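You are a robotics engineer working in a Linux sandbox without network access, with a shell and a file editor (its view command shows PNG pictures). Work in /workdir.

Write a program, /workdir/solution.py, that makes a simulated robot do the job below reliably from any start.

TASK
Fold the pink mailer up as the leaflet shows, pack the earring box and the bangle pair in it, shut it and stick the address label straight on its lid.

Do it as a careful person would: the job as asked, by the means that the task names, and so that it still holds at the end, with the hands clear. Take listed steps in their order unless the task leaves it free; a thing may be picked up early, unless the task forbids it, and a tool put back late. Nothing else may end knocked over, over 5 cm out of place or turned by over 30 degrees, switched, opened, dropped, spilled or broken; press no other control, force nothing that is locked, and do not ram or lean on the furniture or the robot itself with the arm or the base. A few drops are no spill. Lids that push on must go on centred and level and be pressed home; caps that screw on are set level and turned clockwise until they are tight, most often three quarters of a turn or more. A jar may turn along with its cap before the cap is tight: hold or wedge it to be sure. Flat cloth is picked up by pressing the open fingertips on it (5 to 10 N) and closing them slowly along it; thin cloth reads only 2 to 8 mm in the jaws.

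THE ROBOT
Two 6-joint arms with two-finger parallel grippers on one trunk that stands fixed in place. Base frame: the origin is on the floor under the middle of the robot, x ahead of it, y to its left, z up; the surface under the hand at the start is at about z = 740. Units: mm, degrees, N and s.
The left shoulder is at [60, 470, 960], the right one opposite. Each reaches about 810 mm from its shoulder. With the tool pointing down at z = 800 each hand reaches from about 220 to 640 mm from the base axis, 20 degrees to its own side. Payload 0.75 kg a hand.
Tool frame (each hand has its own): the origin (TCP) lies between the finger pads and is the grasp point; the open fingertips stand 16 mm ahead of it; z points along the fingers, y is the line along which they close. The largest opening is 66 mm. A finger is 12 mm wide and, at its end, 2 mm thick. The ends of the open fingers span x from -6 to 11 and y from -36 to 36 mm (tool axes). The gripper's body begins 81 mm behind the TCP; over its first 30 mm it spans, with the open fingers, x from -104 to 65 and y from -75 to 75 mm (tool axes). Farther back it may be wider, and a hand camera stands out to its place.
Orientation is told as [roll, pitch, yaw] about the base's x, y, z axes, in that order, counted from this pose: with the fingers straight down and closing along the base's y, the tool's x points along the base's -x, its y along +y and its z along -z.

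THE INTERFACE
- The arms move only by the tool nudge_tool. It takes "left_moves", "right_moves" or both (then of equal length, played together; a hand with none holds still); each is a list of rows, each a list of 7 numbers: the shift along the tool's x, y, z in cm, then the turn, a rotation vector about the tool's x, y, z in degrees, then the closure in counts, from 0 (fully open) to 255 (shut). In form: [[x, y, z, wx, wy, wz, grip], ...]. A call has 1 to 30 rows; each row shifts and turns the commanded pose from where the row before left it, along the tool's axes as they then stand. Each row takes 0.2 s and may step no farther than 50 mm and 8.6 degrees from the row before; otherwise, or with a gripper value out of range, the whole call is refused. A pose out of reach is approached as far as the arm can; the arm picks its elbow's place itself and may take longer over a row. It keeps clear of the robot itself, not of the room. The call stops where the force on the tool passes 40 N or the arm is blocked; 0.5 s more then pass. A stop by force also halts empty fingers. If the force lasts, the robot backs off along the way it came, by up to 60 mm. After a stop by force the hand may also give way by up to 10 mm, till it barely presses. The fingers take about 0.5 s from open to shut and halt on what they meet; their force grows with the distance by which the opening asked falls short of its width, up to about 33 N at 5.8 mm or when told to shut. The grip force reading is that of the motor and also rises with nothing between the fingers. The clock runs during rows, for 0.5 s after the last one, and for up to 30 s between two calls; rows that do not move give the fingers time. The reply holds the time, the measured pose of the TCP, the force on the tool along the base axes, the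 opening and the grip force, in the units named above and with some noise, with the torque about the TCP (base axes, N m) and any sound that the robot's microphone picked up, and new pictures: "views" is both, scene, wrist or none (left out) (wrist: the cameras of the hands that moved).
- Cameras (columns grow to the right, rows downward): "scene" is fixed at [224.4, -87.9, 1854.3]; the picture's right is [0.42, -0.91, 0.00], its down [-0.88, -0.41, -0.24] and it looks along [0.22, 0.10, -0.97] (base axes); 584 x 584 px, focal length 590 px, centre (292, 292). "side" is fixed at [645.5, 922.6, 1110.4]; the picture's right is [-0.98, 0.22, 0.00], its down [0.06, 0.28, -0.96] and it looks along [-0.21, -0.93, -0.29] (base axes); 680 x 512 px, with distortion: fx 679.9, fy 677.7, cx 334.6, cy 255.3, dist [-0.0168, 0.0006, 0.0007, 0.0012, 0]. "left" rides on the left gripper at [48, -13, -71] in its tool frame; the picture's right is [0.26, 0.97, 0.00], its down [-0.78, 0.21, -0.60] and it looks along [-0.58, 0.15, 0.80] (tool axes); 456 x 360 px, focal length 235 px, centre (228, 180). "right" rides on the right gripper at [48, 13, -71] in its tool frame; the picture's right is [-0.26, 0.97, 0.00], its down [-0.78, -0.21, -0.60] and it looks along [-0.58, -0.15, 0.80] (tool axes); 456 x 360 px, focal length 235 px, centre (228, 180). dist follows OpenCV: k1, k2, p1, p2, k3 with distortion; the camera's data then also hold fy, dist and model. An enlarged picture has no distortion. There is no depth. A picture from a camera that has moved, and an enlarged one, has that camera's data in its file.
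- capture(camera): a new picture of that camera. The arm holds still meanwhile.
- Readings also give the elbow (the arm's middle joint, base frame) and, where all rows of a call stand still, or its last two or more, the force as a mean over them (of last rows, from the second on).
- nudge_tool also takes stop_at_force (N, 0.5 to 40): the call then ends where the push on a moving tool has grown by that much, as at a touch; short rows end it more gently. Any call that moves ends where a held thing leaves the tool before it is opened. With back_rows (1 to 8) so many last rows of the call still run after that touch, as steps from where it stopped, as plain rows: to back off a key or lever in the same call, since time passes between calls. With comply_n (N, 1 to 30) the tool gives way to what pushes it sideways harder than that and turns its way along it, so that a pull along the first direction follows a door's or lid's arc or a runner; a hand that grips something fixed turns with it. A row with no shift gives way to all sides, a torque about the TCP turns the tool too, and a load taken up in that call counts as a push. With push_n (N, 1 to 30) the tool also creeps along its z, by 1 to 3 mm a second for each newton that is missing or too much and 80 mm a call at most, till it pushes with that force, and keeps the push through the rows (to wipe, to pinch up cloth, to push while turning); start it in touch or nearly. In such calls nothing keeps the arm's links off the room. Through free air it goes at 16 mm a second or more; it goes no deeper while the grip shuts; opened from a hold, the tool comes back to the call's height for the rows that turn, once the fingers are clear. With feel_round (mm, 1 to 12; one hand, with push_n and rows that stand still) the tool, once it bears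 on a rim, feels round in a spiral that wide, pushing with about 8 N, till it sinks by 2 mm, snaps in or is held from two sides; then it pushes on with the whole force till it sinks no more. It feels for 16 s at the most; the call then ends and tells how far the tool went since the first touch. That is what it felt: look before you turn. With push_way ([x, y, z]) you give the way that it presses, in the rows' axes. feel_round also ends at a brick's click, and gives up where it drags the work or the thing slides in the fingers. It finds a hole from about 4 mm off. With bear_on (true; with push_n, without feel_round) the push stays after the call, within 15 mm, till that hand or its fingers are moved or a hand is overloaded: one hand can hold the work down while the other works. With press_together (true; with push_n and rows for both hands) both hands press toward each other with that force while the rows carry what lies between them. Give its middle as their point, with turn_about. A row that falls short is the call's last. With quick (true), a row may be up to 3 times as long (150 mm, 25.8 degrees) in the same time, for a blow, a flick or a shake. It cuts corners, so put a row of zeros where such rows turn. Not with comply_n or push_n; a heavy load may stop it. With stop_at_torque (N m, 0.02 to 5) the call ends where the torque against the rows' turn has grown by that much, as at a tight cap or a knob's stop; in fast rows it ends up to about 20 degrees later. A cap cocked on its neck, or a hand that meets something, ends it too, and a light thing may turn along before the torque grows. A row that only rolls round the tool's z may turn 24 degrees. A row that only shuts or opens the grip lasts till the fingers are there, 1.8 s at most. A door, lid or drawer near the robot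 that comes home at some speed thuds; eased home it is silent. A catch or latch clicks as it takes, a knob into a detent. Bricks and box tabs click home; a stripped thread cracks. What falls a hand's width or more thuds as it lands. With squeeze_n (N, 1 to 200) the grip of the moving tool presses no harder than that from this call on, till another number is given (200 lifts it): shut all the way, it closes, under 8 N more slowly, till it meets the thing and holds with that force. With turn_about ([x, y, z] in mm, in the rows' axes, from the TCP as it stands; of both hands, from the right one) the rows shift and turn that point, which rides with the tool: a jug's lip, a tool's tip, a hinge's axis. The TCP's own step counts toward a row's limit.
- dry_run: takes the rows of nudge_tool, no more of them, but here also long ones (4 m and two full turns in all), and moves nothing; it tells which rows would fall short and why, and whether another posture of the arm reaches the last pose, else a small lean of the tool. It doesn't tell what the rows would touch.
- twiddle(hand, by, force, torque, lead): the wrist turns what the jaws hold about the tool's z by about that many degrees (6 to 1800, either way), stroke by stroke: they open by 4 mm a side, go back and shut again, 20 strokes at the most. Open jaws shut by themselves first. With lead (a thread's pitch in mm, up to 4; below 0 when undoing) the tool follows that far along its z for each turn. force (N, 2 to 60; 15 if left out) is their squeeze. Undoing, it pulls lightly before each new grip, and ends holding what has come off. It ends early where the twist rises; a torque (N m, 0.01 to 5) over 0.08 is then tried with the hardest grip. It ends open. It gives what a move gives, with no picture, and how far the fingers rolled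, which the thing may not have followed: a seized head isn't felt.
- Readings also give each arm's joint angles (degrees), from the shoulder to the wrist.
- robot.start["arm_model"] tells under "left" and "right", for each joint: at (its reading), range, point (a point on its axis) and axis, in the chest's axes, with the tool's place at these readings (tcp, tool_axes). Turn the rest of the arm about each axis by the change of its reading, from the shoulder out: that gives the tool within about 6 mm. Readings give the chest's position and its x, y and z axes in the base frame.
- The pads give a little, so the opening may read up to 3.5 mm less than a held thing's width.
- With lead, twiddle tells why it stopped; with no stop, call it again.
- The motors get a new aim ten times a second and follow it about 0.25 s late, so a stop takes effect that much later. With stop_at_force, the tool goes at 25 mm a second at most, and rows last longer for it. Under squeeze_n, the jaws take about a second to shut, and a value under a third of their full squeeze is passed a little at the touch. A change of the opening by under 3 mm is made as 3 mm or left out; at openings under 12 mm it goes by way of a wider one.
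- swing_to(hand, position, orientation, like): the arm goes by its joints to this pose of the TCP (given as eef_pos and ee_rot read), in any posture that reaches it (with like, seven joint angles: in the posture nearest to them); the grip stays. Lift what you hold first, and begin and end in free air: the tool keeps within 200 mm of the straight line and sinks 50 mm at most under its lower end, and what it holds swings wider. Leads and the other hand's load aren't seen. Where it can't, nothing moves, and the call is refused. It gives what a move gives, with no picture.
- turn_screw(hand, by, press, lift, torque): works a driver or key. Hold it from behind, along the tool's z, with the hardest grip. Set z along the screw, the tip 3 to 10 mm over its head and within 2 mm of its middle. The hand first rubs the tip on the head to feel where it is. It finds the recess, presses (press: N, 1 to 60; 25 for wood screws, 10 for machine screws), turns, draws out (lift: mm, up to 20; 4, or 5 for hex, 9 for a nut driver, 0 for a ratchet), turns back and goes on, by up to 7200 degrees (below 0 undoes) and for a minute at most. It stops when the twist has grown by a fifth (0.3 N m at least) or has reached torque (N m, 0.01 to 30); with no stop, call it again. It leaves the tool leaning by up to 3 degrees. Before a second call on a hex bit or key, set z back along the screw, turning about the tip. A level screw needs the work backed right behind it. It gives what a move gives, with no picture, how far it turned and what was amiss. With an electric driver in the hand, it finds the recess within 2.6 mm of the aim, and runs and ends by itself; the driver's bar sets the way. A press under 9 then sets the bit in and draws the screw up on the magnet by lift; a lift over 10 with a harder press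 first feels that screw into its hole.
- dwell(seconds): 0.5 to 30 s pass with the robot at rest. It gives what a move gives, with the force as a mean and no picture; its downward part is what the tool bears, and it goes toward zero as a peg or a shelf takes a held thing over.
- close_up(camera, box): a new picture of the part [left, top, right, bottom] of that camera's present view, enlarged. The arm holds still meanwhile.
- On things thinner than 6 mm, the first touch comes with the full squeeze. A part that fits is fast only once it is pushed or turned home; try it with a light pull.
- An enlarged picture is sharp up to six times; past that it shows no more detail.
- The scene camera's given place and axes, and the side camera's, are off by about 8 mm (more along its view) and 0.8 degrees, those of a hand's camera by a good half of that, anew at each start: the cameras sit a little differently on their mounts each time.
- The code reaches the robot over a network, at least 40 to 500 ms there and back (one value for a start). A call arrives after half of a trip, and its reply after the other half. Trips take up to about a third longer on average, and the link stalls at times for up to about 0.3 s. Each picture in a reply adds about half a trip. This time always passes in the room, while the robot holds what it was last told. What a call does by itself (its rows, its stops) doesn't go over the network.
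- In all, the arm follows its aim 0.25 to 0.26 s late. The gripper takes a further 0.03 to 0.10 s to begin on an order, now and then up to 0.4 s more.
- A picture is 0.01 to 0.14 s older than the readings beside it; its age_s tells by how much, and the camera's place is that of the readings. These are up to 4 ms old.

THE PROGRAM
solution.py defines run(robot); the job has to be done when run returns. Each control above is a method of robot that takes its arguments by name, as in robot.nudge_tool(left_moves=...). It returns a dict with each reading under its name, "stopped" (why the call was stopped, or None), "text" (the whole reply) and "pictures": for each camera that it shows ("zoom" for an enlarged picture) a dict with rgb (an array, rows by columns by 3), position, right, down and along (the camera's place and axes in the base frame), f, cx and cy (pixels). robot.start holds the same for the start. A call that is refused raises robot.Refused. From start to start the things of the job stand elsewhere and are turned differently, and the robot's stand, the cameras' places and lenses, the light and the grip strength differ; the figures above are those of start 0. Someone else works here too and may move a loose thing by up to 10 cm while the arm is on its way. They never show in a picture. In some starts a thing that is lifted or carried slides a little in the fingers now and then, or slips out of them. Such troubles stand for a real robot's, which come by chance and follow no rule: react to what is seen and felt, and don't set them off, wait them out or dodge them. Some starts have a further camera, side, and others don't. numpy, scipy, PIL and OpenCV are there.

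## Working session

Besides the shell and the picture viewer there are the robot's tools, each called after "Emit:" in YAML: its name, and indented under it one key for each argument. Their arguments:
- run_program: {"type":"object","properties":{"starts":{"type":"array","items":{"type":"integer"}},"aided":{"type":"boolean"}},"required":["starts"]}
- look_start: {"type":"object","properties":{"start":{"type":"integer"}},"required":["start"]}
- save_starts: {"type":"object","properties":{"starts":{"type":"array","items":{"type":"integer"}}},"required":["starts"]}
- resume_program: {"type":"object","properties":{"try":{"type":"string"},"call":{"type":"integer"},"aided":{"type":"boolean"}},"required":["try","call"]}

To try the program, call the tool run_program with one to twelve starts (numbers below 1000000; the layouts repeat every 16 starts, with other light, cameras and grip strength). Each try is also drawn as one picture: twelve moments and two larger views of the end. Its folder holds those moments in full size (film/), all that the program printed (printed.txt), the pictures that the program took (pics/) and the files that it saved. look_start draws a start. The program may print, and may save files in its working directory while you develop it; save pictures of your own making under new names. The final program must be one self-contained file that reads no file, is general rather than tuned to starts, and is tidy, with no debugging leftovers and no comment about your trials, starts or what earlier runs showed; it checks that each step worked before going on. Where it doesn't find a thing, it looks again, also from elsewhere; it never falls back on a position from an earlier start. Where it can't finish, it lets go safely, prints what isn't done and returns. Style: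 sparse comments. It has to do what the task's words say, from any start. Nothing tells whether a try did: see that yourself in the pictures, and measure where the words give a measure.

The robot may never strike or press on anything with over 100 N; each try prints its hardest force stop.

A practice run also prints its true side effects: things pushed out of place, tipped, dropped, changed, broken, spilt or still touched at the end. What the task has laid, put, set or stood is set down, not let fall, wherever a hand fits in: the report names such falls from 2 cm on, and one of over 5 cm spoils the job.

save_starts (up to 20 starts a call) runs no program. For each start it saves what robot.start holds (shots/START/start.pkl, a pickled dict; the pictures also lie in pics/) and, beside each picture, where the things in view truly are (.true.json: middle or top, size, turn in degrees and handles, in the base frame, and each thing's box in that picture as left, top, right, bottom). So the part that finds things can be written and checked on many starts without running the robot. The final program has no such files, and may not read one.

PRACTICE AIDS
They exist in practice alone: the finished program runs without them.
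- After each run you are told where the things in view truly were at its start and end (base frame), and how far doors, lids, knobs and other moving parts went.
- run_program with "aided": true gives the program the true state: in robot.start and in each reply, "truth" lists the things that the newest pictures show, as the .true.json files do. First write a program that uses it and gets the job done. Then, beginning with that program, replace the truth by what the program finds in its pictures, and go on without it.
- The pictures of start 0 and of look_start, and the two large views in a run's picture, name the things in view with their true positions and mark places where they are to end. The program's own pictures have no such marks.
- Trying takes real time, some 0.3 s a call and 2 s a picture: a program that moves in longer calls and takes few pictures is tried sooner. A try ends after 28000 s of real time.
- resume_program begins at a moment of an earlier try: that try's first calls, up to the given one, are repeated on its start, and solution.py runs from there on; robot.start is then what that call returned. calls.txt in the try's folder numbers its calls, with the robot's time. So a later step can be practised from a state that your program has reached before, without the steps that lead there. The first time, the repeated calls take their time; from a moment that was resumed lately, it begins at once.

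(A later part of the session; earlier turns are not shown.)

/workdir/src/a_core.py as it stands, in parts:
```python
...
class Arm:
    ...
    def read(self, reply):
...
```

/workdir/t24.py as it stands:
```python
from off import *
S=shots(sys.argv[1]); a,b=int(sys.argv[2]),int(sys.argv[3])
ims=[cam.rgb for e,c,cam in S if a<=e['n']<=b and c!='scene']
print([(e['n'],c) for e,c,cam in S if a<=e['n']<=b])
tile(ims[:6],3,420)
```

```bash
cd /workdir && for r in runs/067_*; do echo "== $r"; grep -E "INJECT|ironed|drawn| low |stopped in row .*limit|squeezed" $r/notes.txt | sed -E 's/L \[[^|]*\| R/R/' | cut -c1-130; done
```

```text
== runs/067_start200
176 INJECT after
 note('INJECT after'); raise Trouble('injected')
== runs/067_start207
184 INJECT after
 note('INJECT after'); raise Trouble('injected')
222 drawn R [34.2 -53.2 46.3] miss [-7.8 6.7 11.3] w 2.3 F [-2 2 13] 
223 ironed L [-71.1 -16. 50.9] miss [4.3 9.1 12.1] w 33.5 F [-2 0 8] 
224 low L [-67.7 -16.3 13.1] miss [0.8 2.7 4.1] w 34.3 F [-4 -2 3] 
229 squeezed L [-80.6 -17.9 5.3] miss [1.1 2.1 3.6] w 9.4 F [2 -1 4] ['heard: click']
299 drawn R [90.2 -22.7 53.9] miss [-0.8 -0.7 1.6] w 59.3 F [3 -2 4] 
300 ironed R [73. -18.4 47. ] miss [-1.8 6.6 6.5] w 34.3 F [1 0 5] 
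301 low R [67.6 -18.6 12. ] miss [-0.9 0.4 3. ] w 33.9 F [2 -2 2] 
303 squeezed R [79. -18.6 9.3] miss [-2.4 1.5 6.8] w 9.8 F [0 1 7] ['heard: click']
== runs/067_start209
195 drawn L [-89.6 -22.3 52.8] miss [1.4 -0.3 0.5] w 58.0 F [-3 -3 2] 
196 ironed L [-72.6 -20.5 45.4] miss [2.3 4.6 5.3] w 34.3 F [-1 0 6] 
197 low L [-67.7 -15.7 11.6] miss [0.8 3.3 2.6] w 32.7 F [-3 -2 4] 
199 squeezed L [-78.8 -18.4 11.4] miss [2.8 1.7 9.1] w 10.6 F [-2 -2 13] 
202 squeezed L [-78.2 -16.8 15.5] miss [3.3 3.3 13.1] w 10.8 F [-4 -1 18] 
268 drawn R [88.1 -20.4 56.3] miss [-2.9 1.6 4. ] w 59.1 F [3 -2 3] 
269 ironed R [71. -17.4 49. ] miss [-4.4 7.8 10.4] w 34.5 F [2 -1 6] 
270 low R [66.3 -18.9 13. ] miss [-2.2 0.1 4. ] w 33.8 F [3 -3 1] 
275 squeezed R [77.9 -19.8 6.9] miss [-3.8 0.3 5.4] w 9.2 F [-2 0 3] 
== runs/067_start210
218 drawn L [-88.4 -20.9 54.8] miss [2.6 1.1 2.5] w 59.2 F [-3 -3 2] 
219 ironed L [-69.7 -19.2 46.9] miss [5.3 6. 7.2] w 34.2 F [-1 0 5] 
220 low L [-65.1 -17.2 13.4] miss [3.4 1.8 4.4] w 34.5 F [-3 0 4] 
225 squeezed R [35.2 -55.9 45.4] miss [-5.8 6.3 13.1] w 2.2 F [-1 0 11] 
293 drawn R [90.3 -20.6 56. ] miss [-0.7 1.4 3.7] w 58.0 F [4 -2 3] 
294 ironed R [71.1 -16. 53.1] miss [-4.2 9.2 14.1] w 33.8 F [3 -1 9] 
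295 low R [66. -19.2 14.2] miss [-2.5 -0.2 5.2] w 33.5 F [3 -1 4] 
300 squeezed R [78.8 -19.9 7.8] miss [-2.9 0.2 6. ] w 9.2 F [0 0 6] ['heard: click']
== runs/067_start212
237 drawn L [-89.3 -20.7 55.2] miss [1.7 1.3 2.9] w 57.6 F [-3 -3 3] 
238 ironed L [-71.4 -19.7 46.8] miss [3.9 5.5 7.9] w 34.4 F [-2 0 6] 
239 low L [-67.1 -17.8 13.3] miss [1.4 1.2 4.3] w 33.9 F [-5 -2 3] 
244 squeezed L [-80. -18. 5.7] miss [1.7 2. 3.9] w 9.2 F [1 -1 4] ['heard: click']
292 INJECT slip 5
 n=todo.pop(self.s); note('INJECT slip',n); _move(self,way[:n],step); raise Trouble('injected')
338 drawn R [88.9 -19.5 56.2] miss [-2. 2.5 3.9] w 56.3 F [3 -1 4] 
339 ironed R [70. -20.3 45.6] miss [-5.2 4.8 6.1] w 34.6 F [0 -1 3] 
340 low R [64.1 -17.2 13.5] miss [-4.4 1.8 4.5] w 34.9 F [3 0 4] 
345 squeezed R [77.2 -18.4 7.3] miss [-4.4 1.7 5.3] w 9.3 F [-1 1 9] 
== runs/067_start213
119  SOUND ['stopped in row 5 (left hand): the force on the tool passed its limit at 42 N (the readings are from after the stop); 
<run_path>.Trouble: the arm was stopped: stopped in row 5 (left hand): the force on the tool passed its limit at 42 N (the reading
217 drawn L [-89.5 -22.9 53.2] miss [1.5 -0.9 0.9] w 59.1 F [-1 -3 3] ['stops so far: 1, the hardest at 42 N']
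218 ironed L [-73.1 -22. 45.6] miss [1.5 3.2 5.1] w 34.4 F [-1 0 4] ['stops so far: 1, the hardest at 42 N']
219 low L [-69.8 -17.3 9.8] miss [-1.3 1.7 0.8] w 32.3 F [-4 -2 4] ['stops so far: 1, the hardest at 42 N']
221 squeezed L [-80.3 -20.6 8.2] miss [1.1 -0.5 5.7] w 11.1 F [-2 -2 11] ['heard: click', 'stops so far: 1, the hardest at 42 N']
270 INJECT slip 5
 n=todo.pop(self.s); note('INJECT slip',n); _move(self,way[:n],step); raise Trouble('injected')
314 drawn R [88.2 -22.4 57.4] miss [-2.8 -0.4 5.1] w 59.2 F [3 -1 2] ['stops so far: 1, the hardest at 42 N']
315 ironed R [71.1 -19.7 47.9] miss [-4.4 5.5 9.1] w 33.9 F [2 -1 6] ['stops so far: 1, the hardest at 42 N']
316 low R [65. -18.6 14.8] miss [-3.5 0.4 5.8] w 33.5 F [3 -2 4] ['stops so far: 1, the hardest at 42 N']
321 squeezed R [77.8 -18.9 8. ] miss [-3.8 1.1 6.3] w 10.1 F [-2 2 2] ['stops so far: 1, the hardest at 42 N']
== runs/067_start214
177 INJECT slip 3
 n=todo.pop(self.s); note('INJECT slip',n); _move(self,way[:n],step); raise Trouble('injected')
225 drawn L [-89.5 -21.1 54.1] miss [1.5 0.9 1.8] w 58.0 F [-2 -2 4] 
226 ironed R [36.4 -50.4 45.8] miss [-5.7 6.9 12.6] w 2.3 F [-1 0 14] 
227 low L [-67.5 -17.2 11.2] miss [1. 1.8 2.2] w 34.6 F [-4 -2 3] 
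232 squeezed R [36.8 -49.7 45.7] miss [-5.3 7.6 12.5] w 2.3 F [0 0 13] 
235 squeezed L [-79.9 -16.8 10.4] miss [1.7 3.3 8.3] w 9.4 F [-2 -2 12] 
298 drawn R [89. -21.7 55.3] miss [-1.9 0.3 3. ] w 57.8 F [2 -2 4] 
299 ironed R [70.7 -19.5 47.4] miss [-4.5 5.6 7.9] w 34.2 F [2 -1 6] 
300 low R [65.5 -19.9 12.2] miss [-3. -0.9 3.2] w 33.7 F [3 -2 4] 
305 squeezed R [78.4 -19.8 5. ] miss [-3.1 0.3 3. ] w 9.4 F [-2 0 3] 
== runs/067_start215
201 drawn L [-90.7 -21.5 55.4] miss [0.3 0.5 3.1] w 58.1 F [-4 -2 3] 
202 ironed L [-72.6 -21. 43.9] miss [2.7 4.1 4.7] w 33.9 F [-2 -1 2] 
203 low L [-68. -17.7 15.7] miss [0.5 1.3 6.7] w 32.9 F [-4 -1 5] 
205 squeezed L [-78.7 -16.8 7.2] miss [2.9 3.3 5.3] w 10.5 F [1 1 5] 
208 squeezed L [-79.8 -18.4 7.5] miss [1.8 1.6 5.6] w 9.1 F [0 0 5] ['heard: click']
256 INJECT slip 5
 n=todo.pop(self.s); note('INJECT slip',n); _move(self,way[:n],step); raise Trouble('injected')
305 drawn R [89.3 -20.9 54.4] miss [-1.6 1.1 2.1] w 58.1 F [4 -2 4] 
306 ironed R [72.1 -19. 46.6] miss [-3.2 6.1 7.5] w 33.9 F [2 -2 5] 
307 low R [67.2 -18.1 12.4] miss [-1.3 0.9 3.4] w 33.6 F [4 -2 3] 
312 squeezed R [79.9 -17.7 8.5] miss [-1.8 2.3 6.7] w 9.1 F [-1 -1 6] ['heard: click']
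== runs/067_start219
200 drawn L [-88.6 -21.5 53.2] miss [2.3 0.5 0.8] w 59.0 F [-2 -3 2] 
201 ironed L [-72.1 -21.5 44.6] miss [2.5 3.6 3.9] w 34.2 F [0 -1 3] 
202 low L [-70. -16.4 10.3] miss [-1.4 2.6 1.3] w 32.1 F [-4 -2 5] 
206 squeezed L [-81.2 -19.4 9.1] miss [0.2 0.7 6.5] w 9.0 F [-4 -3 15] 
209 squeezed L [-80.4 -16.1 7.9] miss [1. 4. 5.2] w 9.7 F [-1 0 8] 
258 INJECT after
 note('INJECT after'); raise Trouble('injected')
296 drawn R [89.8 -21. 55.1] miss [-1.2 1. 2.8] w 59.0 F [2 -1 2] 
297 ironed R [74.1 -15.7 55.8] miss [-1.3 9.5 17. ] w 37.6 F [14 -6 18] 
298  SOUND ['stopped in row 12 (right hand): the force on the tool passed its limit at 40 N (the readings are from after the stop)
<run_path>.Trouble: the arm was stopped: stopped in row 12 (right hand): the force on the tool passed its limit at 40 N (the readi
322 drawn R [91.9 -23.4 52.3] miss [0.9 -1.4 0. ] w 56.3 F [3 -1 1] ['stops so far: 1, the hardest at 40 N']
323 ironed R [76.2 -17.3 52.7] miss [0.8 7.9 13.9] w 43.5 F [15 -6 16] ['stops so far: 1, the hardest at 40 N']
324  SOUND ['stopped in row 12 (right hand): the force on the tool passed its limit at 41 N (the readings are from after the stop)
<run_path>.Trouble: the arm was stopped: stopped in row 12 (right hand): the force on the tool passed its limit at 41 N (the readi
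<run_path>.Trouble: the arm was stopped: stopped in row 12 (right hand): the force on the tool passed its limit at 41 N (the readi
== runs/067_start220
176 INJECT slip 3
 n=todo.pop(self.s); note('INJECT slip',n); _move(self,way[:n],step); raise Trouble('injected')
223 drawn L [-90. -21.2 55.4] miss [1. 0.8 3.1] w 58.0 F [-4 -3 3] 
224 ironed L [-73.4 -21.4 44.3] miss [1.7 3.8 4.8] w 34.4 F [-2 0 4] 
228 low R [35.6 -53.1 46. ] miss [-6.4 4.3 12.7] w 2.5 F [1 1 14] 
233 squeezed R [36.4 -52.4 45.8] miss [-5.6 4.9 12.5] w 2.5 F [1 2 14] 
298 drawn R [89.2 -21.1 54. ] miss [-1.8 0.9 1.7] w 59.0 F [2 -2 2] 
299 ironed R [71.3 -20. 45. ] miss [-3.7 5.1 4.9] w 34.6 F [1 -1 4] 
300 low R [65.4 -18. 9.8] miss [-3.1 1. 0.8] w 33.0 F [4 -3 5] 
305 squeezed R [77.3 -20.6 5.7] miss [-4.2 -0.6 3.4] w 9.4 F [-3 0 3] 
== runs/067_start221
196 drawn L [-89.8 -21.7 54.5] miss [1.2 0.3 2.2] w 57.7 F [-2 -3 3] 
197 ironed L [-70. -17.2 49.7] miss [4.9 8. 9.8] w 34.0 F [-2 -1 7] 
198 low L [-67.6 -16.9 10.9] miss [1. 2.1 1.9] w 33.7 F [-4 -1 4] 
203 squeezed L [-81.1 -21.1 10.1] miss [0.4 -1. 7.8] w 8.5 F [-5 -4 13] 
206 squeezed L [-81. -17.6 10.9] miss [0.6 2.5 8.7] w 8.9 F [-4 -2 13] 
209 squeezed L [-80.6 -17.7 4.2] miss [0.9 2.4 2. ] w 10.4 F [0 1 7] 
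275 drawn R [89.2 -21.2 55.1] miss [-1.8 0.8 2.8] w 59.2 F [3 -4 3] 
276 ironed R [71.9 -19.2 47.3] miss [-3.4 6. 8.2] w 34.0 F [3 -1 6] 
277 low R [65.5 -19. 13.2] miss [-3. 0. 4.2] w 35.1 F [3 -2 2] 
283 squeezed R [78.5 -19.5 7. ] miss [-3.2 0.5 5.2] w 9.6 F [-2 -1 2] ['heard: click']
== runs/067_start222
195 drawn L [-91.2 -20.9 54. ] miss [-0.2 1.1 1.7] w 58.0 F [-3 -2 4] 
196 ironed L [-72.5 -19.2 45.8] miss [2.2 5.8 4.9] w 34.2 F [-1 -1 5] 
197 low R [36.1 -51.4 45.3] miss [-7.3 7.8 16.1] w 2.2 F [0 -1 15] 
199 squeezed L [-80.8 -17.5 10.9] miss [0.6 2.6 8.2] w 10.4 F [-3 -2 14] 
202 squeezed R [36.6 -50.8 44.7] miss [-6.7 8.4 15.5] w 2.2 F [0 1 14] 
275 drawn R [89.6 -22. 55.6] miss [-1.4 0. 3.3] w 58.0 F [3 -2 3] 
276 ironed R [71.7 -17.5 49.2] miss [-3.7 7.7 10.3] w 34.6 F [2 -1 5] 
277 low R [66.6 -19.8 13.1] miss [-1.9 -0.8 4.1] w 34.9 F [3 -3 2] 
282 squeezed R [76.8 -19.7 12.1] miss [-4.8 0.3 10.4] w 8.3 F [-1 -1 14] 
```

```bash
cd /workdir && python3 t24.py 067_start219 286 332; python3 - <<'E'
from PIL import Image
import os
d='runs/067_start219/film'
print(sorted(os.listdir(d)))
E
```

```text
[(287, 'right'), (288, 'zoom'), (293, 'zoom'), (307, 'zoom'), (308, 'scene'), (318, 'zoom'), (319, 'scene')]
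['00_0s.png', '01_30s.png', '02_66s.png', '03_92s.png', '04_123s.png', '05_182s.png', '06_312s.png', '07_432s.png', '08_562s.png', '09_661s.png', '10_775s.png', '11_831s.png']
```

View /workdir/a.png

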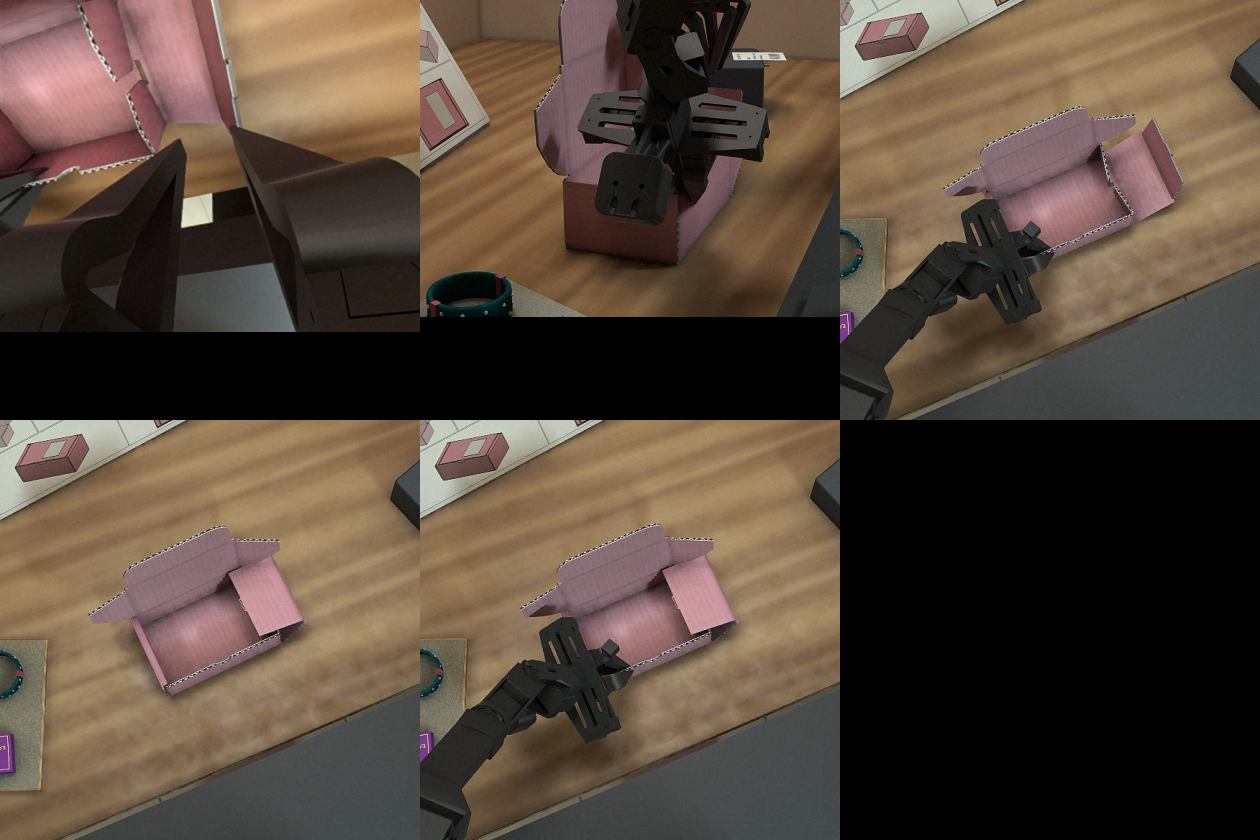

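View /workdir/runs/067_start219/film.png

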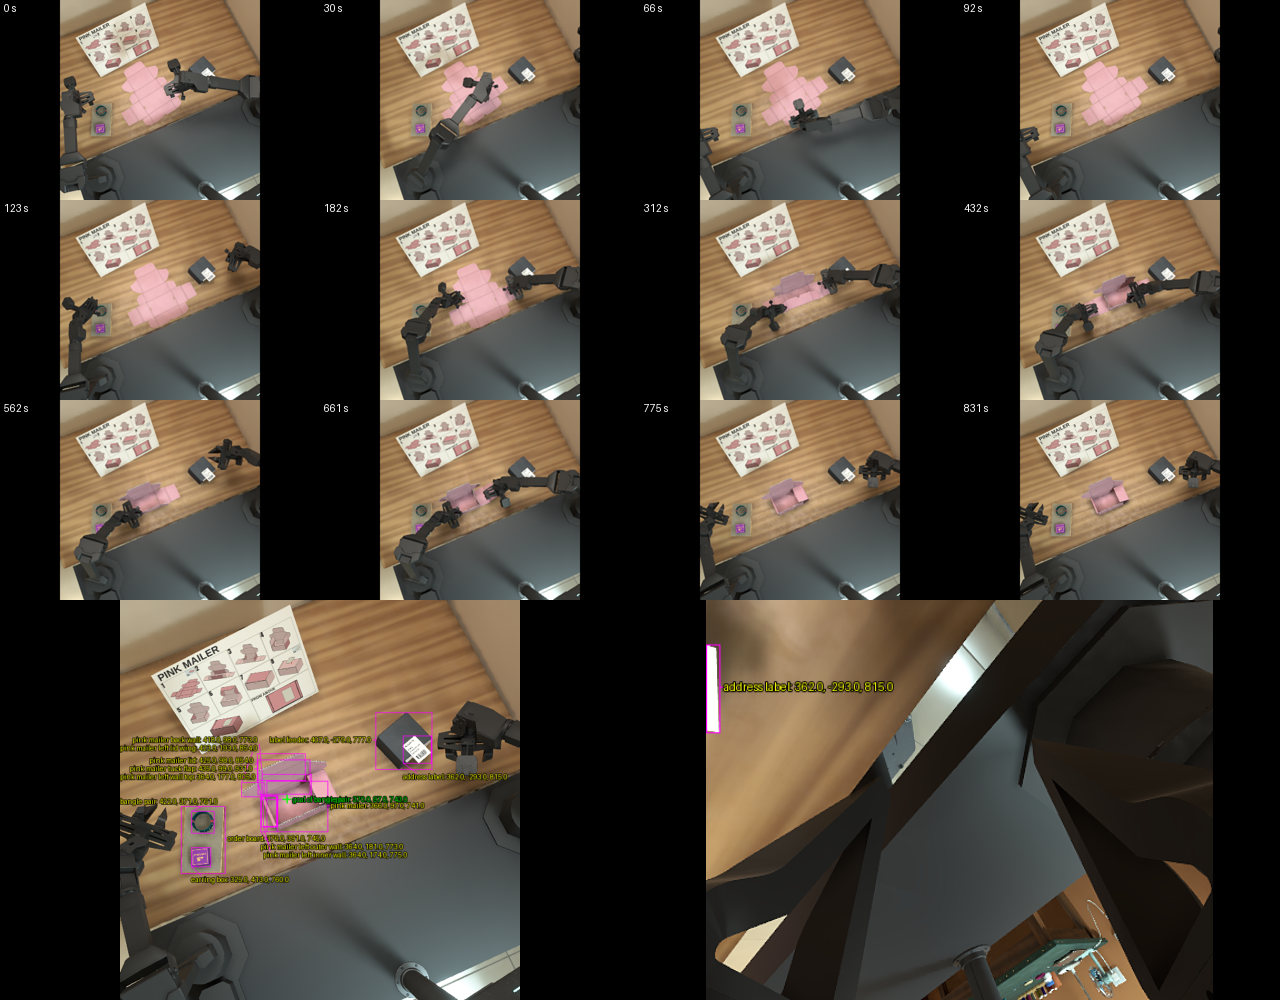

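```bash
cd /workdir && cat > t36.py <<'E'
import re,glob,sys
rows=[]
for r in sorted(glob.glob('runs/06[0-9]_*')+glob.glob('runs/05[5-9]_*')):
    try: L=open(r+'/notes.txt').read().split('\n')
    except: continue
    T={}
    for i,l in enumerate(L):
        if 'T:' in l:
            for k,v in re.findall(r'(\w+)=(-?\d+)',l.split('T:')[1]): T[k]=int(v)
        m=re.match(r'(\d+) ironed (.*)',l)
        if m:
            side='R' if T.get('Lo',0)>85 else 'L'
            seg=[s for s in m[2].split('|') if s.strip().startswith(side)]
            if not seg: continue
            nums=[float(x) for x in re.findall(r'-?\d+\.?\d*',seg[0])]
            sq=0
            for l2 in L[i+1:]:
                if '==' in l2 or 'TROUBLE' in l2: break
                if 'squeezed' in l2: sq+=1
            rows.append((side,T.get(side+'be'),T.get(side+'fe'),T.get(side+'o'),T.get(side+'t'),T.get(side+'i'),nums[3:6],nums[6],nums[7:10],sq,r[5:]))
for x in sorted(rows,key=lambda x:(x[0],x[6][2])): print(*x)
E
python3 t36.py
```

```text
L 94 96 None 2 83 [-43.4, 28.7, -5.3] 37.4 [-28.0, -2.0, 12.0] 8 058_start30
L 94 96 None None None [-1.5, 1.2, -0.3] 33.7 [-3.0, 0.0, 2.0] 8 058_start30
L 94 96 None 7 87 [-1.1, 0.3, 0.3] 33.7 [-3.0, -2.0, 2.0] 8 058_start30
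L 95 97 None None None [2.5, 0.1, 2.4] 34.5 [-1.0, -1.0, 3.0] 1 058_start37
L 94 97 None None None [1.4, 2.7, 2.9] 34.6 [-2.0, 0.0, 4.0] 1 064_start110
L 96 95 None None None [2.5, 3.6, 3.1] 32.5 [-2.0, -1.0, 2.0] 1 060_start60
L 98 96 None None None [2.3, 2.7, 3.1] 34.0 [-2.0, -1.0, 3.0] 2 063_start24
L 97 95 None None None [2.7, 4.9, 3.2] 34.5 [-2.0, -1.0, 3.0] 1 057_start15
L 95 96 None None None [3.1, 3.6, 3.2] 34.3 [-2.0, -2.0, 4.0] 1 064_start22
L 99 96 None None None [4.0, 3.9, 3.4] 34.2 [-2.0, -1.0, 4.0] 1 064_start112
L 96 97 None None None [2.3, 3.7, 3.5] 34.5 [-2.0, 0.0, 3.0] 2 063_start22
L 95 96 None None None [3.0, 3.7, 3.9] 33.9 [-1.0, -2.0, 4.0] 2 063_start33
L 96 97 28 48 8 [2.5, 3.6, 3.9] 34.2 [0.0, -1.0, 3.0] 2 067_start219
L 95 96 None None None [3.2, 2.6, 4.1] 33.8 [-1.0, -1.0, 4.0] 2 064_start101
L 96 98 None None None [2.3, 3.8, 4.5] 34.6 [-1.0, -2.0, 4.0] 2 064_start125
L 94 98 None None None [2.9, 3.2, 4.6] 33.8 [-2.0, -1.0, 4.0] 1 057_start3
L 96 93 None None None [3.4, 3.8, 4.6] 34.6 [-2.0, 0.0, 4.0] 1 063_start2
L 96 96 29 48 8 [2.7, 4.1, 4.7] 33.9 [-2.0, -1.0, 2.0] 2 067_start215
L 97 96 31 43 10 [1.7, 3.8, 4.8] 34.4 [-2.0, 0.0, 4.0] 1 067_start220
L 98 97 None None None [3.5, 4.1, 4.9] 33.9 [-2.0, -1.0, 5.0] 1 063_start26
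L 94 96 30 46 2 [2.2, 5.8, 4.9] 34.2 [-1.0, -1.0, 5.0] 2 067_start222
L 93 95 None None None [4.0, 5.3, 5.1] 34.3 [-2.0, -1.0, 5.0] 1 060_start9
L 97 96 None None None [4.0, 3.7, 5.1] 34.0 [-2.0, -1.0, 4.0] 1 066_start210
L 97 97 28 51 4 [1.5, 3.2, 5.1] 34.4 [-1.0, 0.0, 4.0] 1 067_start213
L 96 95 None None None [2.3, 5.0, 5.2] 34.4 [-2.0, 0.0, 5.0] 1 062_start13
L 97 95 None None None [2.3, 4.7, 5.2] 34.3 [-2.0, -1.0, 5.0] 1 066_start200
L 94 95 28 49 4 [2.3, 4.6, 5.3] 34.3 [-1.0, 0.0, 6.0] 2 067_start209
L 95 96 None None None [2.0, 5.9, 5.4] 34.0 [0.0, -1.0, 5.0] 1 059_start30
L 96 96 None None None [2.8, 3.7, 5.4] 34.0 [-2.0, 0.0, 4.0] 1 066_start209
L 97 96 None None None [2.7, 4.9, 5.5] 33.8 [-1.0, 1.0, 5.0] 1 063_start11
L 94 96 None None None [1.9, 3.6, 6.0] 34.3 [-2.0, -1.0, 5.0] 1 064_start121
L 96 97 None None None [3.2, 5.5, 6.0] 34.0 [-1.0, 0.0, 6.0] 2 064_start139
L 97 95 None None None [2.8, 6.4, 6.1] 34.5 [-3.0, 0.0, 5.0] 1 064_start115
L 98 96 None None None [3.1, 7.8, 6.4] 34.6 [-1.0, 0.0, 4.0] 1 060_start2
L 97 97 None None None [2.6, 5.9, 6.8] 34.2 [-2.0, 0.0, 5.0] 1 062_start7
L 99 92 None None None [2.8, 3.4, 6.9] 34.8 [-3.0, -1.0, 3.0] 1 060_start15
L 96 98 None None None [2.8, 5.0, 6.9] 34.6 [-2.0, 0.0, 4.0] 1 064_start108
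L 94 96 29 47 2 [3.2, 6.0, 7.1] 34.1 [-1.0, 0.0, 5.0] 2 067_start214
L 96 96 27 53 2 [5.3, 6.0, 7.2] 34.2 [-1.0, 0.0, 5.0] 1 067_start210
L 95 96 None None None [1.6, 5.0, 7.3] 33.9 [-2.0, 0.0, 4.0] 1 064_start103
L 99 94 None None None [3.5, 5.6, 7.5] 34.1 [-2.0, -2.0, 4.0] 1 063_start15
L 96 96 None None None [1.9, 6.2, 7.9] 34.6 [-2.0, 0.0, 4.0] 1 062_start4
L 96 95 None None None [1.0, 4.9, 7.9] 34.6 [-2.0, -1.0, 4.0] 1 064_start132
L 96 96 28 44 2 [3.9, 5.5, 7.9] 34.4 [-2.0, 0.0, 6.0] 1 067_start212
L 100 94 None None None [4.3, 6.9, 8.0] 34.0 [-2.0, 0.0, 4.0] 1 064_start127
L 95 95 None None None [1.3, 6.3, 8.1] 34.6 [-2.0, -1.0, 6.0] 1 063_start4
L 95 96 28 51 2 [4.9, 8.0, 9.8] 34.0 [-2.0, -1.0, 7.0] 3 067_start221
L 96 96 None None None [3.9, 8.0, 10.0] 34.1 [-3.0, -2.0, 8.0] 1 062_start11
L 97 97 None None None [6.2, 1.7, 10.6] 34.8 [-8.0, -2.0, 16.0] 1 056_start0
L 100 94 29 48 4 [4.3, 9.1, 12.1] 33.5 [-2.0, 0.0, 8.0] 1 067_start207
R 94 96 38 46 6 [-3.7, 5.1, 4.9] 34.6 [1.0, -1.0, 4.0] 1 067_start220
R 97 97 None None None [-4.0, 1.2, 5.5] 34.5 [2.0, 0.0, 5.0] 1 056_start0
R 95 97 None None None [-3.3, 4.2, 5.5] 34.1 [1.0, -1.0, 6.0] 1 060_start60
R 93 96 None None None [-3.8, 6.8, 6.0] 34.2 [2.0, -2.0, 4.0] 1 064_start112
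R 94 98 35 45 6 [-5.2, 4.8, 6.1] 34.6 [0.0, -1.0, 3.0] 1 067_start212
R 97 96 None None None [-3.7, 3.8, 6.2] 34.7 [1.0, -1.0, 5.0] 1 060_start15
R 98 96 36 50 2 [-1.8, 6.6, 6.5] 34.3 [1.0, 0.0, 5.0] 1 067_start207
R 100 95 None None None [-4.2, 3.0, 6.6] 34.6 [1.0, -2.0, 6.0] 1 057_start3
R 97 96 None None None [-3.4, 3.5, 6.7] 34.5 [2.0, -1.0, 6.0] 2 063_start15
R 86 97 None None None [-3.5, 3.4, 6.8] 34.8 [1.0, 0.0, 4.0] 1 064_start121
R 97 95 None None None [-2.0, 5.3, 7.0] 33.8 [2.0, 0.0, 6.0] 2 057_start15
R 95 96 None None None [-4.5, 6.0, 7.0] 33.9 [2.0, -2.0, 6.0] 1 064_start103
R 98 97 None None None [-2.9, 6.5, 7.1] 34.6 [2.0, -1.0, 7.0] 1 064_start108
R 96 97 None None None [-3.1, 6.5, 7.3] 33.9 [1.0, 0.0, 6.0] 1 062_start7
R 99 96 None None None [-5.7, 4.4, 7.3] 34.2 [2.0, -1.0, 6.0] 1 063_start33
R 94 96 None None None [-3.5, 4.1, 7.3] 34.2 [1.0, -2.0, 5.0] 1 064_start127
R 96 97 None None None [-3.9, 7.3, 7.4] 34.5 [1.0, 0.0, 5.0] 1 063_start22
R 96 97 None None None [-1.6, 4.8, 7.4] 34.3 [2.0, -1.0, 4.0] 1 063_start4
R 96 96 38 50 2 [-3.2, 6.1, 7.5] 33.9 [2.0, -2.0, 5.0] 1 067_start215
R 97 96 None None None [-1.7, 5.7, 7.7] 34.9 [1.0, 0.0, 5.0] 1 063_start26
R 98 96 None None None [-3.2, 6.0, 7.9] 34.0 [2.0, -1.0, 7.0] 2 064_start101
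R 97 96 None None None [-2.1, 4.9, 7.9] 34.6 [2.0, -1.0, 6.0] 1 064_start132
R 96 96 37 48 1 [-4.5, 5.6, 7.9] 34.2 [2.0, -1.0, 6.0] 1 067_start214
R 99 96 None None None [-4.6, 4.6, 8.1] 32.9 [3.0, -1.0, 8.0] 1 064_start139
R 100 94 None None None [-4.3, 8.6, 8.2] 34.6 [2.0, -1.0, 6.0] 1 060_start2
R 98 95 None None None [-4.3, 5.5, 8.2] 34.6 [2.0, -1.0, 5.0] 1 063_start2
R 94 97 38 45 2 [-3.4, 6.0, 8.2] 34.0 [3.0, -1.0, 6.0] 1 067_start221
R 94 96 None None None [-2.4, 5.7, 8.3] 34.3 [2.0, 0.0, 6.0] 1 062_start4
R 96 96 None None None [-4.5, 3.3, 8.3] 34.6 [2.0, -1.0, 6.0] 1 064_start125
R 100 96 None None None [-3.1, 4.9, 8.7] 34.5 [3.0, -1.0, 5.0] 1 058_start37
R 96 96 None None None [-1.9, 7.7, 8.7] 33.8 [3.0, -1.0, 6.0] 2 064_start115
R 100 96 None None None [-4.4, 6.7, 8.7] 35.0 [2.0, -1.0, 5.0] 1 066_start209
R 94 97 None None None [-3.3, 4.6, 8.9] 34.3 [2.0, 0.0, 5.0] 1 060_start9
R 100 96 None None None [-3.7, 5.8, 9.0] 33.9 [3.0, -1.0, 6.0] 2 062_start11
R 94 96 None None None [-3.2, 6.2, 9.0] 33.9 [0.0, -1.0, 6.0] 1 064_start22
R 95 96 None None None [-3.6, 6.7, 9.0] 34.3 [2.0, 0.0, 5.0] 1 066_start200
R 93 96 None None None [-3.5, 6.3, 9.1] 34.2 [2.0, 0.0, 6.0] 1 064_start110
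R 99 95 37 41 9 [-4.4, 5.5, 9.1] 33.9 [2.0, -1.0, 6.0] 1 067_start213
R 100 96 None None None [-3.9, 5.6, 9.4] 33.8 [2.0, -2.0, 5.0] 1 063_start11
R 94 96 None None None [-2.5, 5.3, 9.6] 34.1 [3.0, -1.0, 6.0] 1 062_start13
R 97 97 None None None [-3.3, 5.7, 9.9] 34.2 [2.0, 0.0, 6.0] 1 063_start24
R 94 -18 30 None None [-3.7, 7.1, 10.1] 34.0 [3.0, 0.0, 6.0] 1 059_start30
R 93 96 34 47 5 [-3.7, 7.7, 10.3] 34.6 [2.0, -1.0, 5.0] 1 067_start222
R 99 95 35 49 2 [-4.4, 7.8, 10.4] 34.5 [2.0, -1.0, 6.0] 1 067_start209
R 101 96 None None None [-4.9, 5.7, 12.5] 34.0 [3.0, -1.0, 8.0] 1 066_start210
R 100 96 38 49 51 [0.8, 7.9, 13.9] 43.5 [15.0, -6.0, 16.0] 0 067_start219
R 100 97 38 50 2 [-4.2, 9.2, 14.1] 33.8 [3.0, -1.0, 9.0] 1 067_start210
R 100 96 38 49 2 [-1.3, 9.5, 17.0] 37.6 [14.0, -6.0, 18.0] 0 067_start219
```

```bash
cd /workdir && sed -n '/== 3/,$p' runs/067_start200/notes.txt | grep -v -E '^ (File|return|hand\.|note|~|\^|raise|self|experiment|\s)|^$' | cut -c1-220; echo; sed -n '/== 2/,/== 3/p' runs/067_start213/notes.txt | cut -c1-220
```

```text
130 == 3 lock the left side wall None
131 look 367 -20 -92.1 s=0.85 B=85 T: Lbe=-12 Lfe=-13 | [2.4 -0.1 2. ] 0 0
136 look 367 -20 -92.2 s=0.91 B=85 Lbe=-11 Lfe=-12 T: B=84 F=90 Lfe=-13 Rbe=-12 Rfe=-12 | [2.2 -0.5 2. ] 0 0
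141 ear over L [-49.8 37.2 14.7] miss [1. -2.7 -1.8] w 0.0 F [-1 -2 2] | R [35. -52.2 45.6] miss [-7.7 4.4 13.7] w 2.4 F [-1 0 14] 
145 look 366 -20 -92.3 s=0.94 B=77 Lbe=97 Lfe=-12 T: B=76 F=90 Lbe=96 Lfe=-13 Rbe=-12 Rfe=-12 | [2.2 -0.3 2. ] 0 0
152 look 366 -20 -92.2 s=0.94 B=89 Lbe=97 Lfe=-12 T: B=87 F=90 Lbe=96 Lfe=-13 lid=2 Rbe=-12 Rfe=-12 | [2.3 -0.2 2. ] 0 0
156 ear over L [-46.6 -37.5 13.4] miss [-0.8 3.9 0.2] w 0.0 F [-2 0 2] 
160 look 366 -20 -92.2 s=0.94 B=89 Lbe=97 Lfe=97 T: B=87 F=90 Lbe=96 Lfe=95 lid=1 Rbe=-12 Rfe=-12 | [2.2 0.1 2. ] 0 0
168 pried L [-152.1 -21.2 63.6] miss [-9.1 6.5 2.7] w 66.1 F [-8 -2 7] | R [36. -51.1 45.3] miss [-6.6 5. 13.5] w 2.4 F [1 -1 16] 
169 released L [-191.7 -21.7 55.5] miss [0.4 0.3 0.4] w 65.8 F [2 3 -1] 
173 pried L [-161. -26.5 47. ] miss [-2.1 -0.2 -0.3] w 66.1 F [-1 0 -2] 
175 side pinched L [-158.9 -22. 41.7] miss [1.8 0. 1.4] w 2.1 F [2 2 0] 
176 raised L [-126.9 -22.9 86.4] miss [1.3 -0.9 0.4] w 2.1 F [2 2 -2] 
176 INJECT after
176 TROUBLE Traceback (most recent call last):
<run_path>.Trouble: injected
185 look 365 -20 -92.3 s=0.91 B=87 Lo=30 Lt=4 Li=12 T: Lfe=95 Li=7 Lw=1 Lo=34 Lt=4 Rbe=-12 | [2.1 0.7 1. ] 0 0
194 slid L [-148.8 -22.4 30.1] miss [-0.7 -0.4 0.1] w 52.8 F [-2 -3 2] | R [35.4 -52.5 46.3] miss [-7.4 4.8 14.3] w 2.4 F [0 1 14] 
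196  T: B=85 F=90 Lbe=96 Lfe=95 Li=7 Lw=1 Lo=34 Lt=4 Rbe=-12 Rfe=-12 | [1.1 -0.4 2. ] 0 0
197 TROUBLE Traceback (most recent call last):
 try: _crease(self,folds)
<run_path>.Trouble: the side flap's top was missed
206 look 365 -18 -92.2 s=0.91 B=86 Lo=32 Lt=1 Li=14 T: Lbe=96 Lfe=95 Li=7 Lw=1 Lo=35 Lt=4 | [2. 0.4 1. ] 0 0
216 slid L [-147.8 -20.9 31.3] miss [-0.5 1.1 -0.3] w 53.2 F [0 0 -1] | R [36.4 -51.6 45.5] miss [-6.4 5.7 13.6] w 2.4 F [0 1 15] 
218  T: B=84 F=90 Lbe=96 Lfe=95 Li=7 Lw=1 Lo=34 Lt=4 Rbe=-12 Rfe=-12 | [2. -0.6 2. ] 0 0
219 TROUBLE Traceback (most recent call last):
 try: _crease(self,folds)
<run_path>.Trouble: the side flap's top was missed
227 Traceback (most recent call last):
 try: _crease(self,folds)
<run_path>.Trouble: the side flap's top was missed

95 == 2 fold the front wall up None
96 look 305 22 -92.5 s=0.92 B=87 F=-0 Rfe=1 Lfe=-0 T: Lbe=-12 Rbe=-11 | [2.9 0.3 2. ] -1 0
106 look 362 17 -90.5 s=0.91 B=85 T: Lbe=-12 Rbe=-11 | [4. 1. 1.] -2 0
112 pried L [-73.7 -78.5 45.2] miss [-0.8 3.2 0.4] w 65.9 F [-3 -1 -1] | R [184.3 -4. 2.8] miss [-4.5 2.7 10.7] w 0.0 F [2 0 18] 
113 released L [-105.9 -76.5 43.6] miss [1.2 1.5 -0.1] w 65.9 F [2 1 -1] 
119  SOUND ['stopped in row 5 (left hand): the force on the tool passed its limit at 42 N (the readings are from after the stop); the commanded pose is now the measured one']
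119 TROUBLE ay}, step=step, **options)
 ~~~~~~~~~~~~~^^^^^^^^^^^^^^^^^^^^^^^^^^^^^^^^^^^^^^^
 File "solution.py", line 340, in move
 self.play({arm: track[1:] + track[-1:] * rest for arm, track in tracks.items()}, **options)
 ~~~~~~~~~^^^^^^^^^^^^^^^^^^^^^^^^^^^^^^^^^^^^^^^^^^^^^^^^^^^^^^^^^^^^^^^^^^^^^^^^^^^^^^^^^^
 File "solution.py", line 2008, in _checked
 return _play(self, tracks, **k)
 File "solution.py", line 320, in play
 raise Trouble(f"the arm was stopped: {reply['stopped']}")
<run_path>.Trouble: the arm was stopped: stopped in row 5 (left hand): the force on the tool passed its limit at 42 N (the readings are from after the stop); the commanded pose is now the measured one

128 look 361 17 -90.0 s=0.91 B=85 F=-1 Rfe=2 Lfe=25 T: Lbe=-12 | [3.6 1. 1. ] -1 0
134 pried L [-73.9 -80. 44.5] miss [-0.9 1.6 -0.4] w 65.9 F [-1 0 -2] | R [181.3 -4.4 2.9] miss [-7.4 2.4 10.8] w 0.0 F [1 -2 18] ['stops so far: 1, the hardest at 42 N']
135 released L [-106.7 -78.4 42.4] miss [0.4 -0.4 -1.3] w 65.9 F [2 2 -1] ['stops so far: 1, the hardest at 42 N']
152 look 364 15 -91.2 s=0.93 B=85 F=88 Rfe=-13 Lfe=-10 T: Lbe=-12 Rfe=-13 | [3.8 0.8 1. ] -1 0
152 == 3 lock the left side wall None
```

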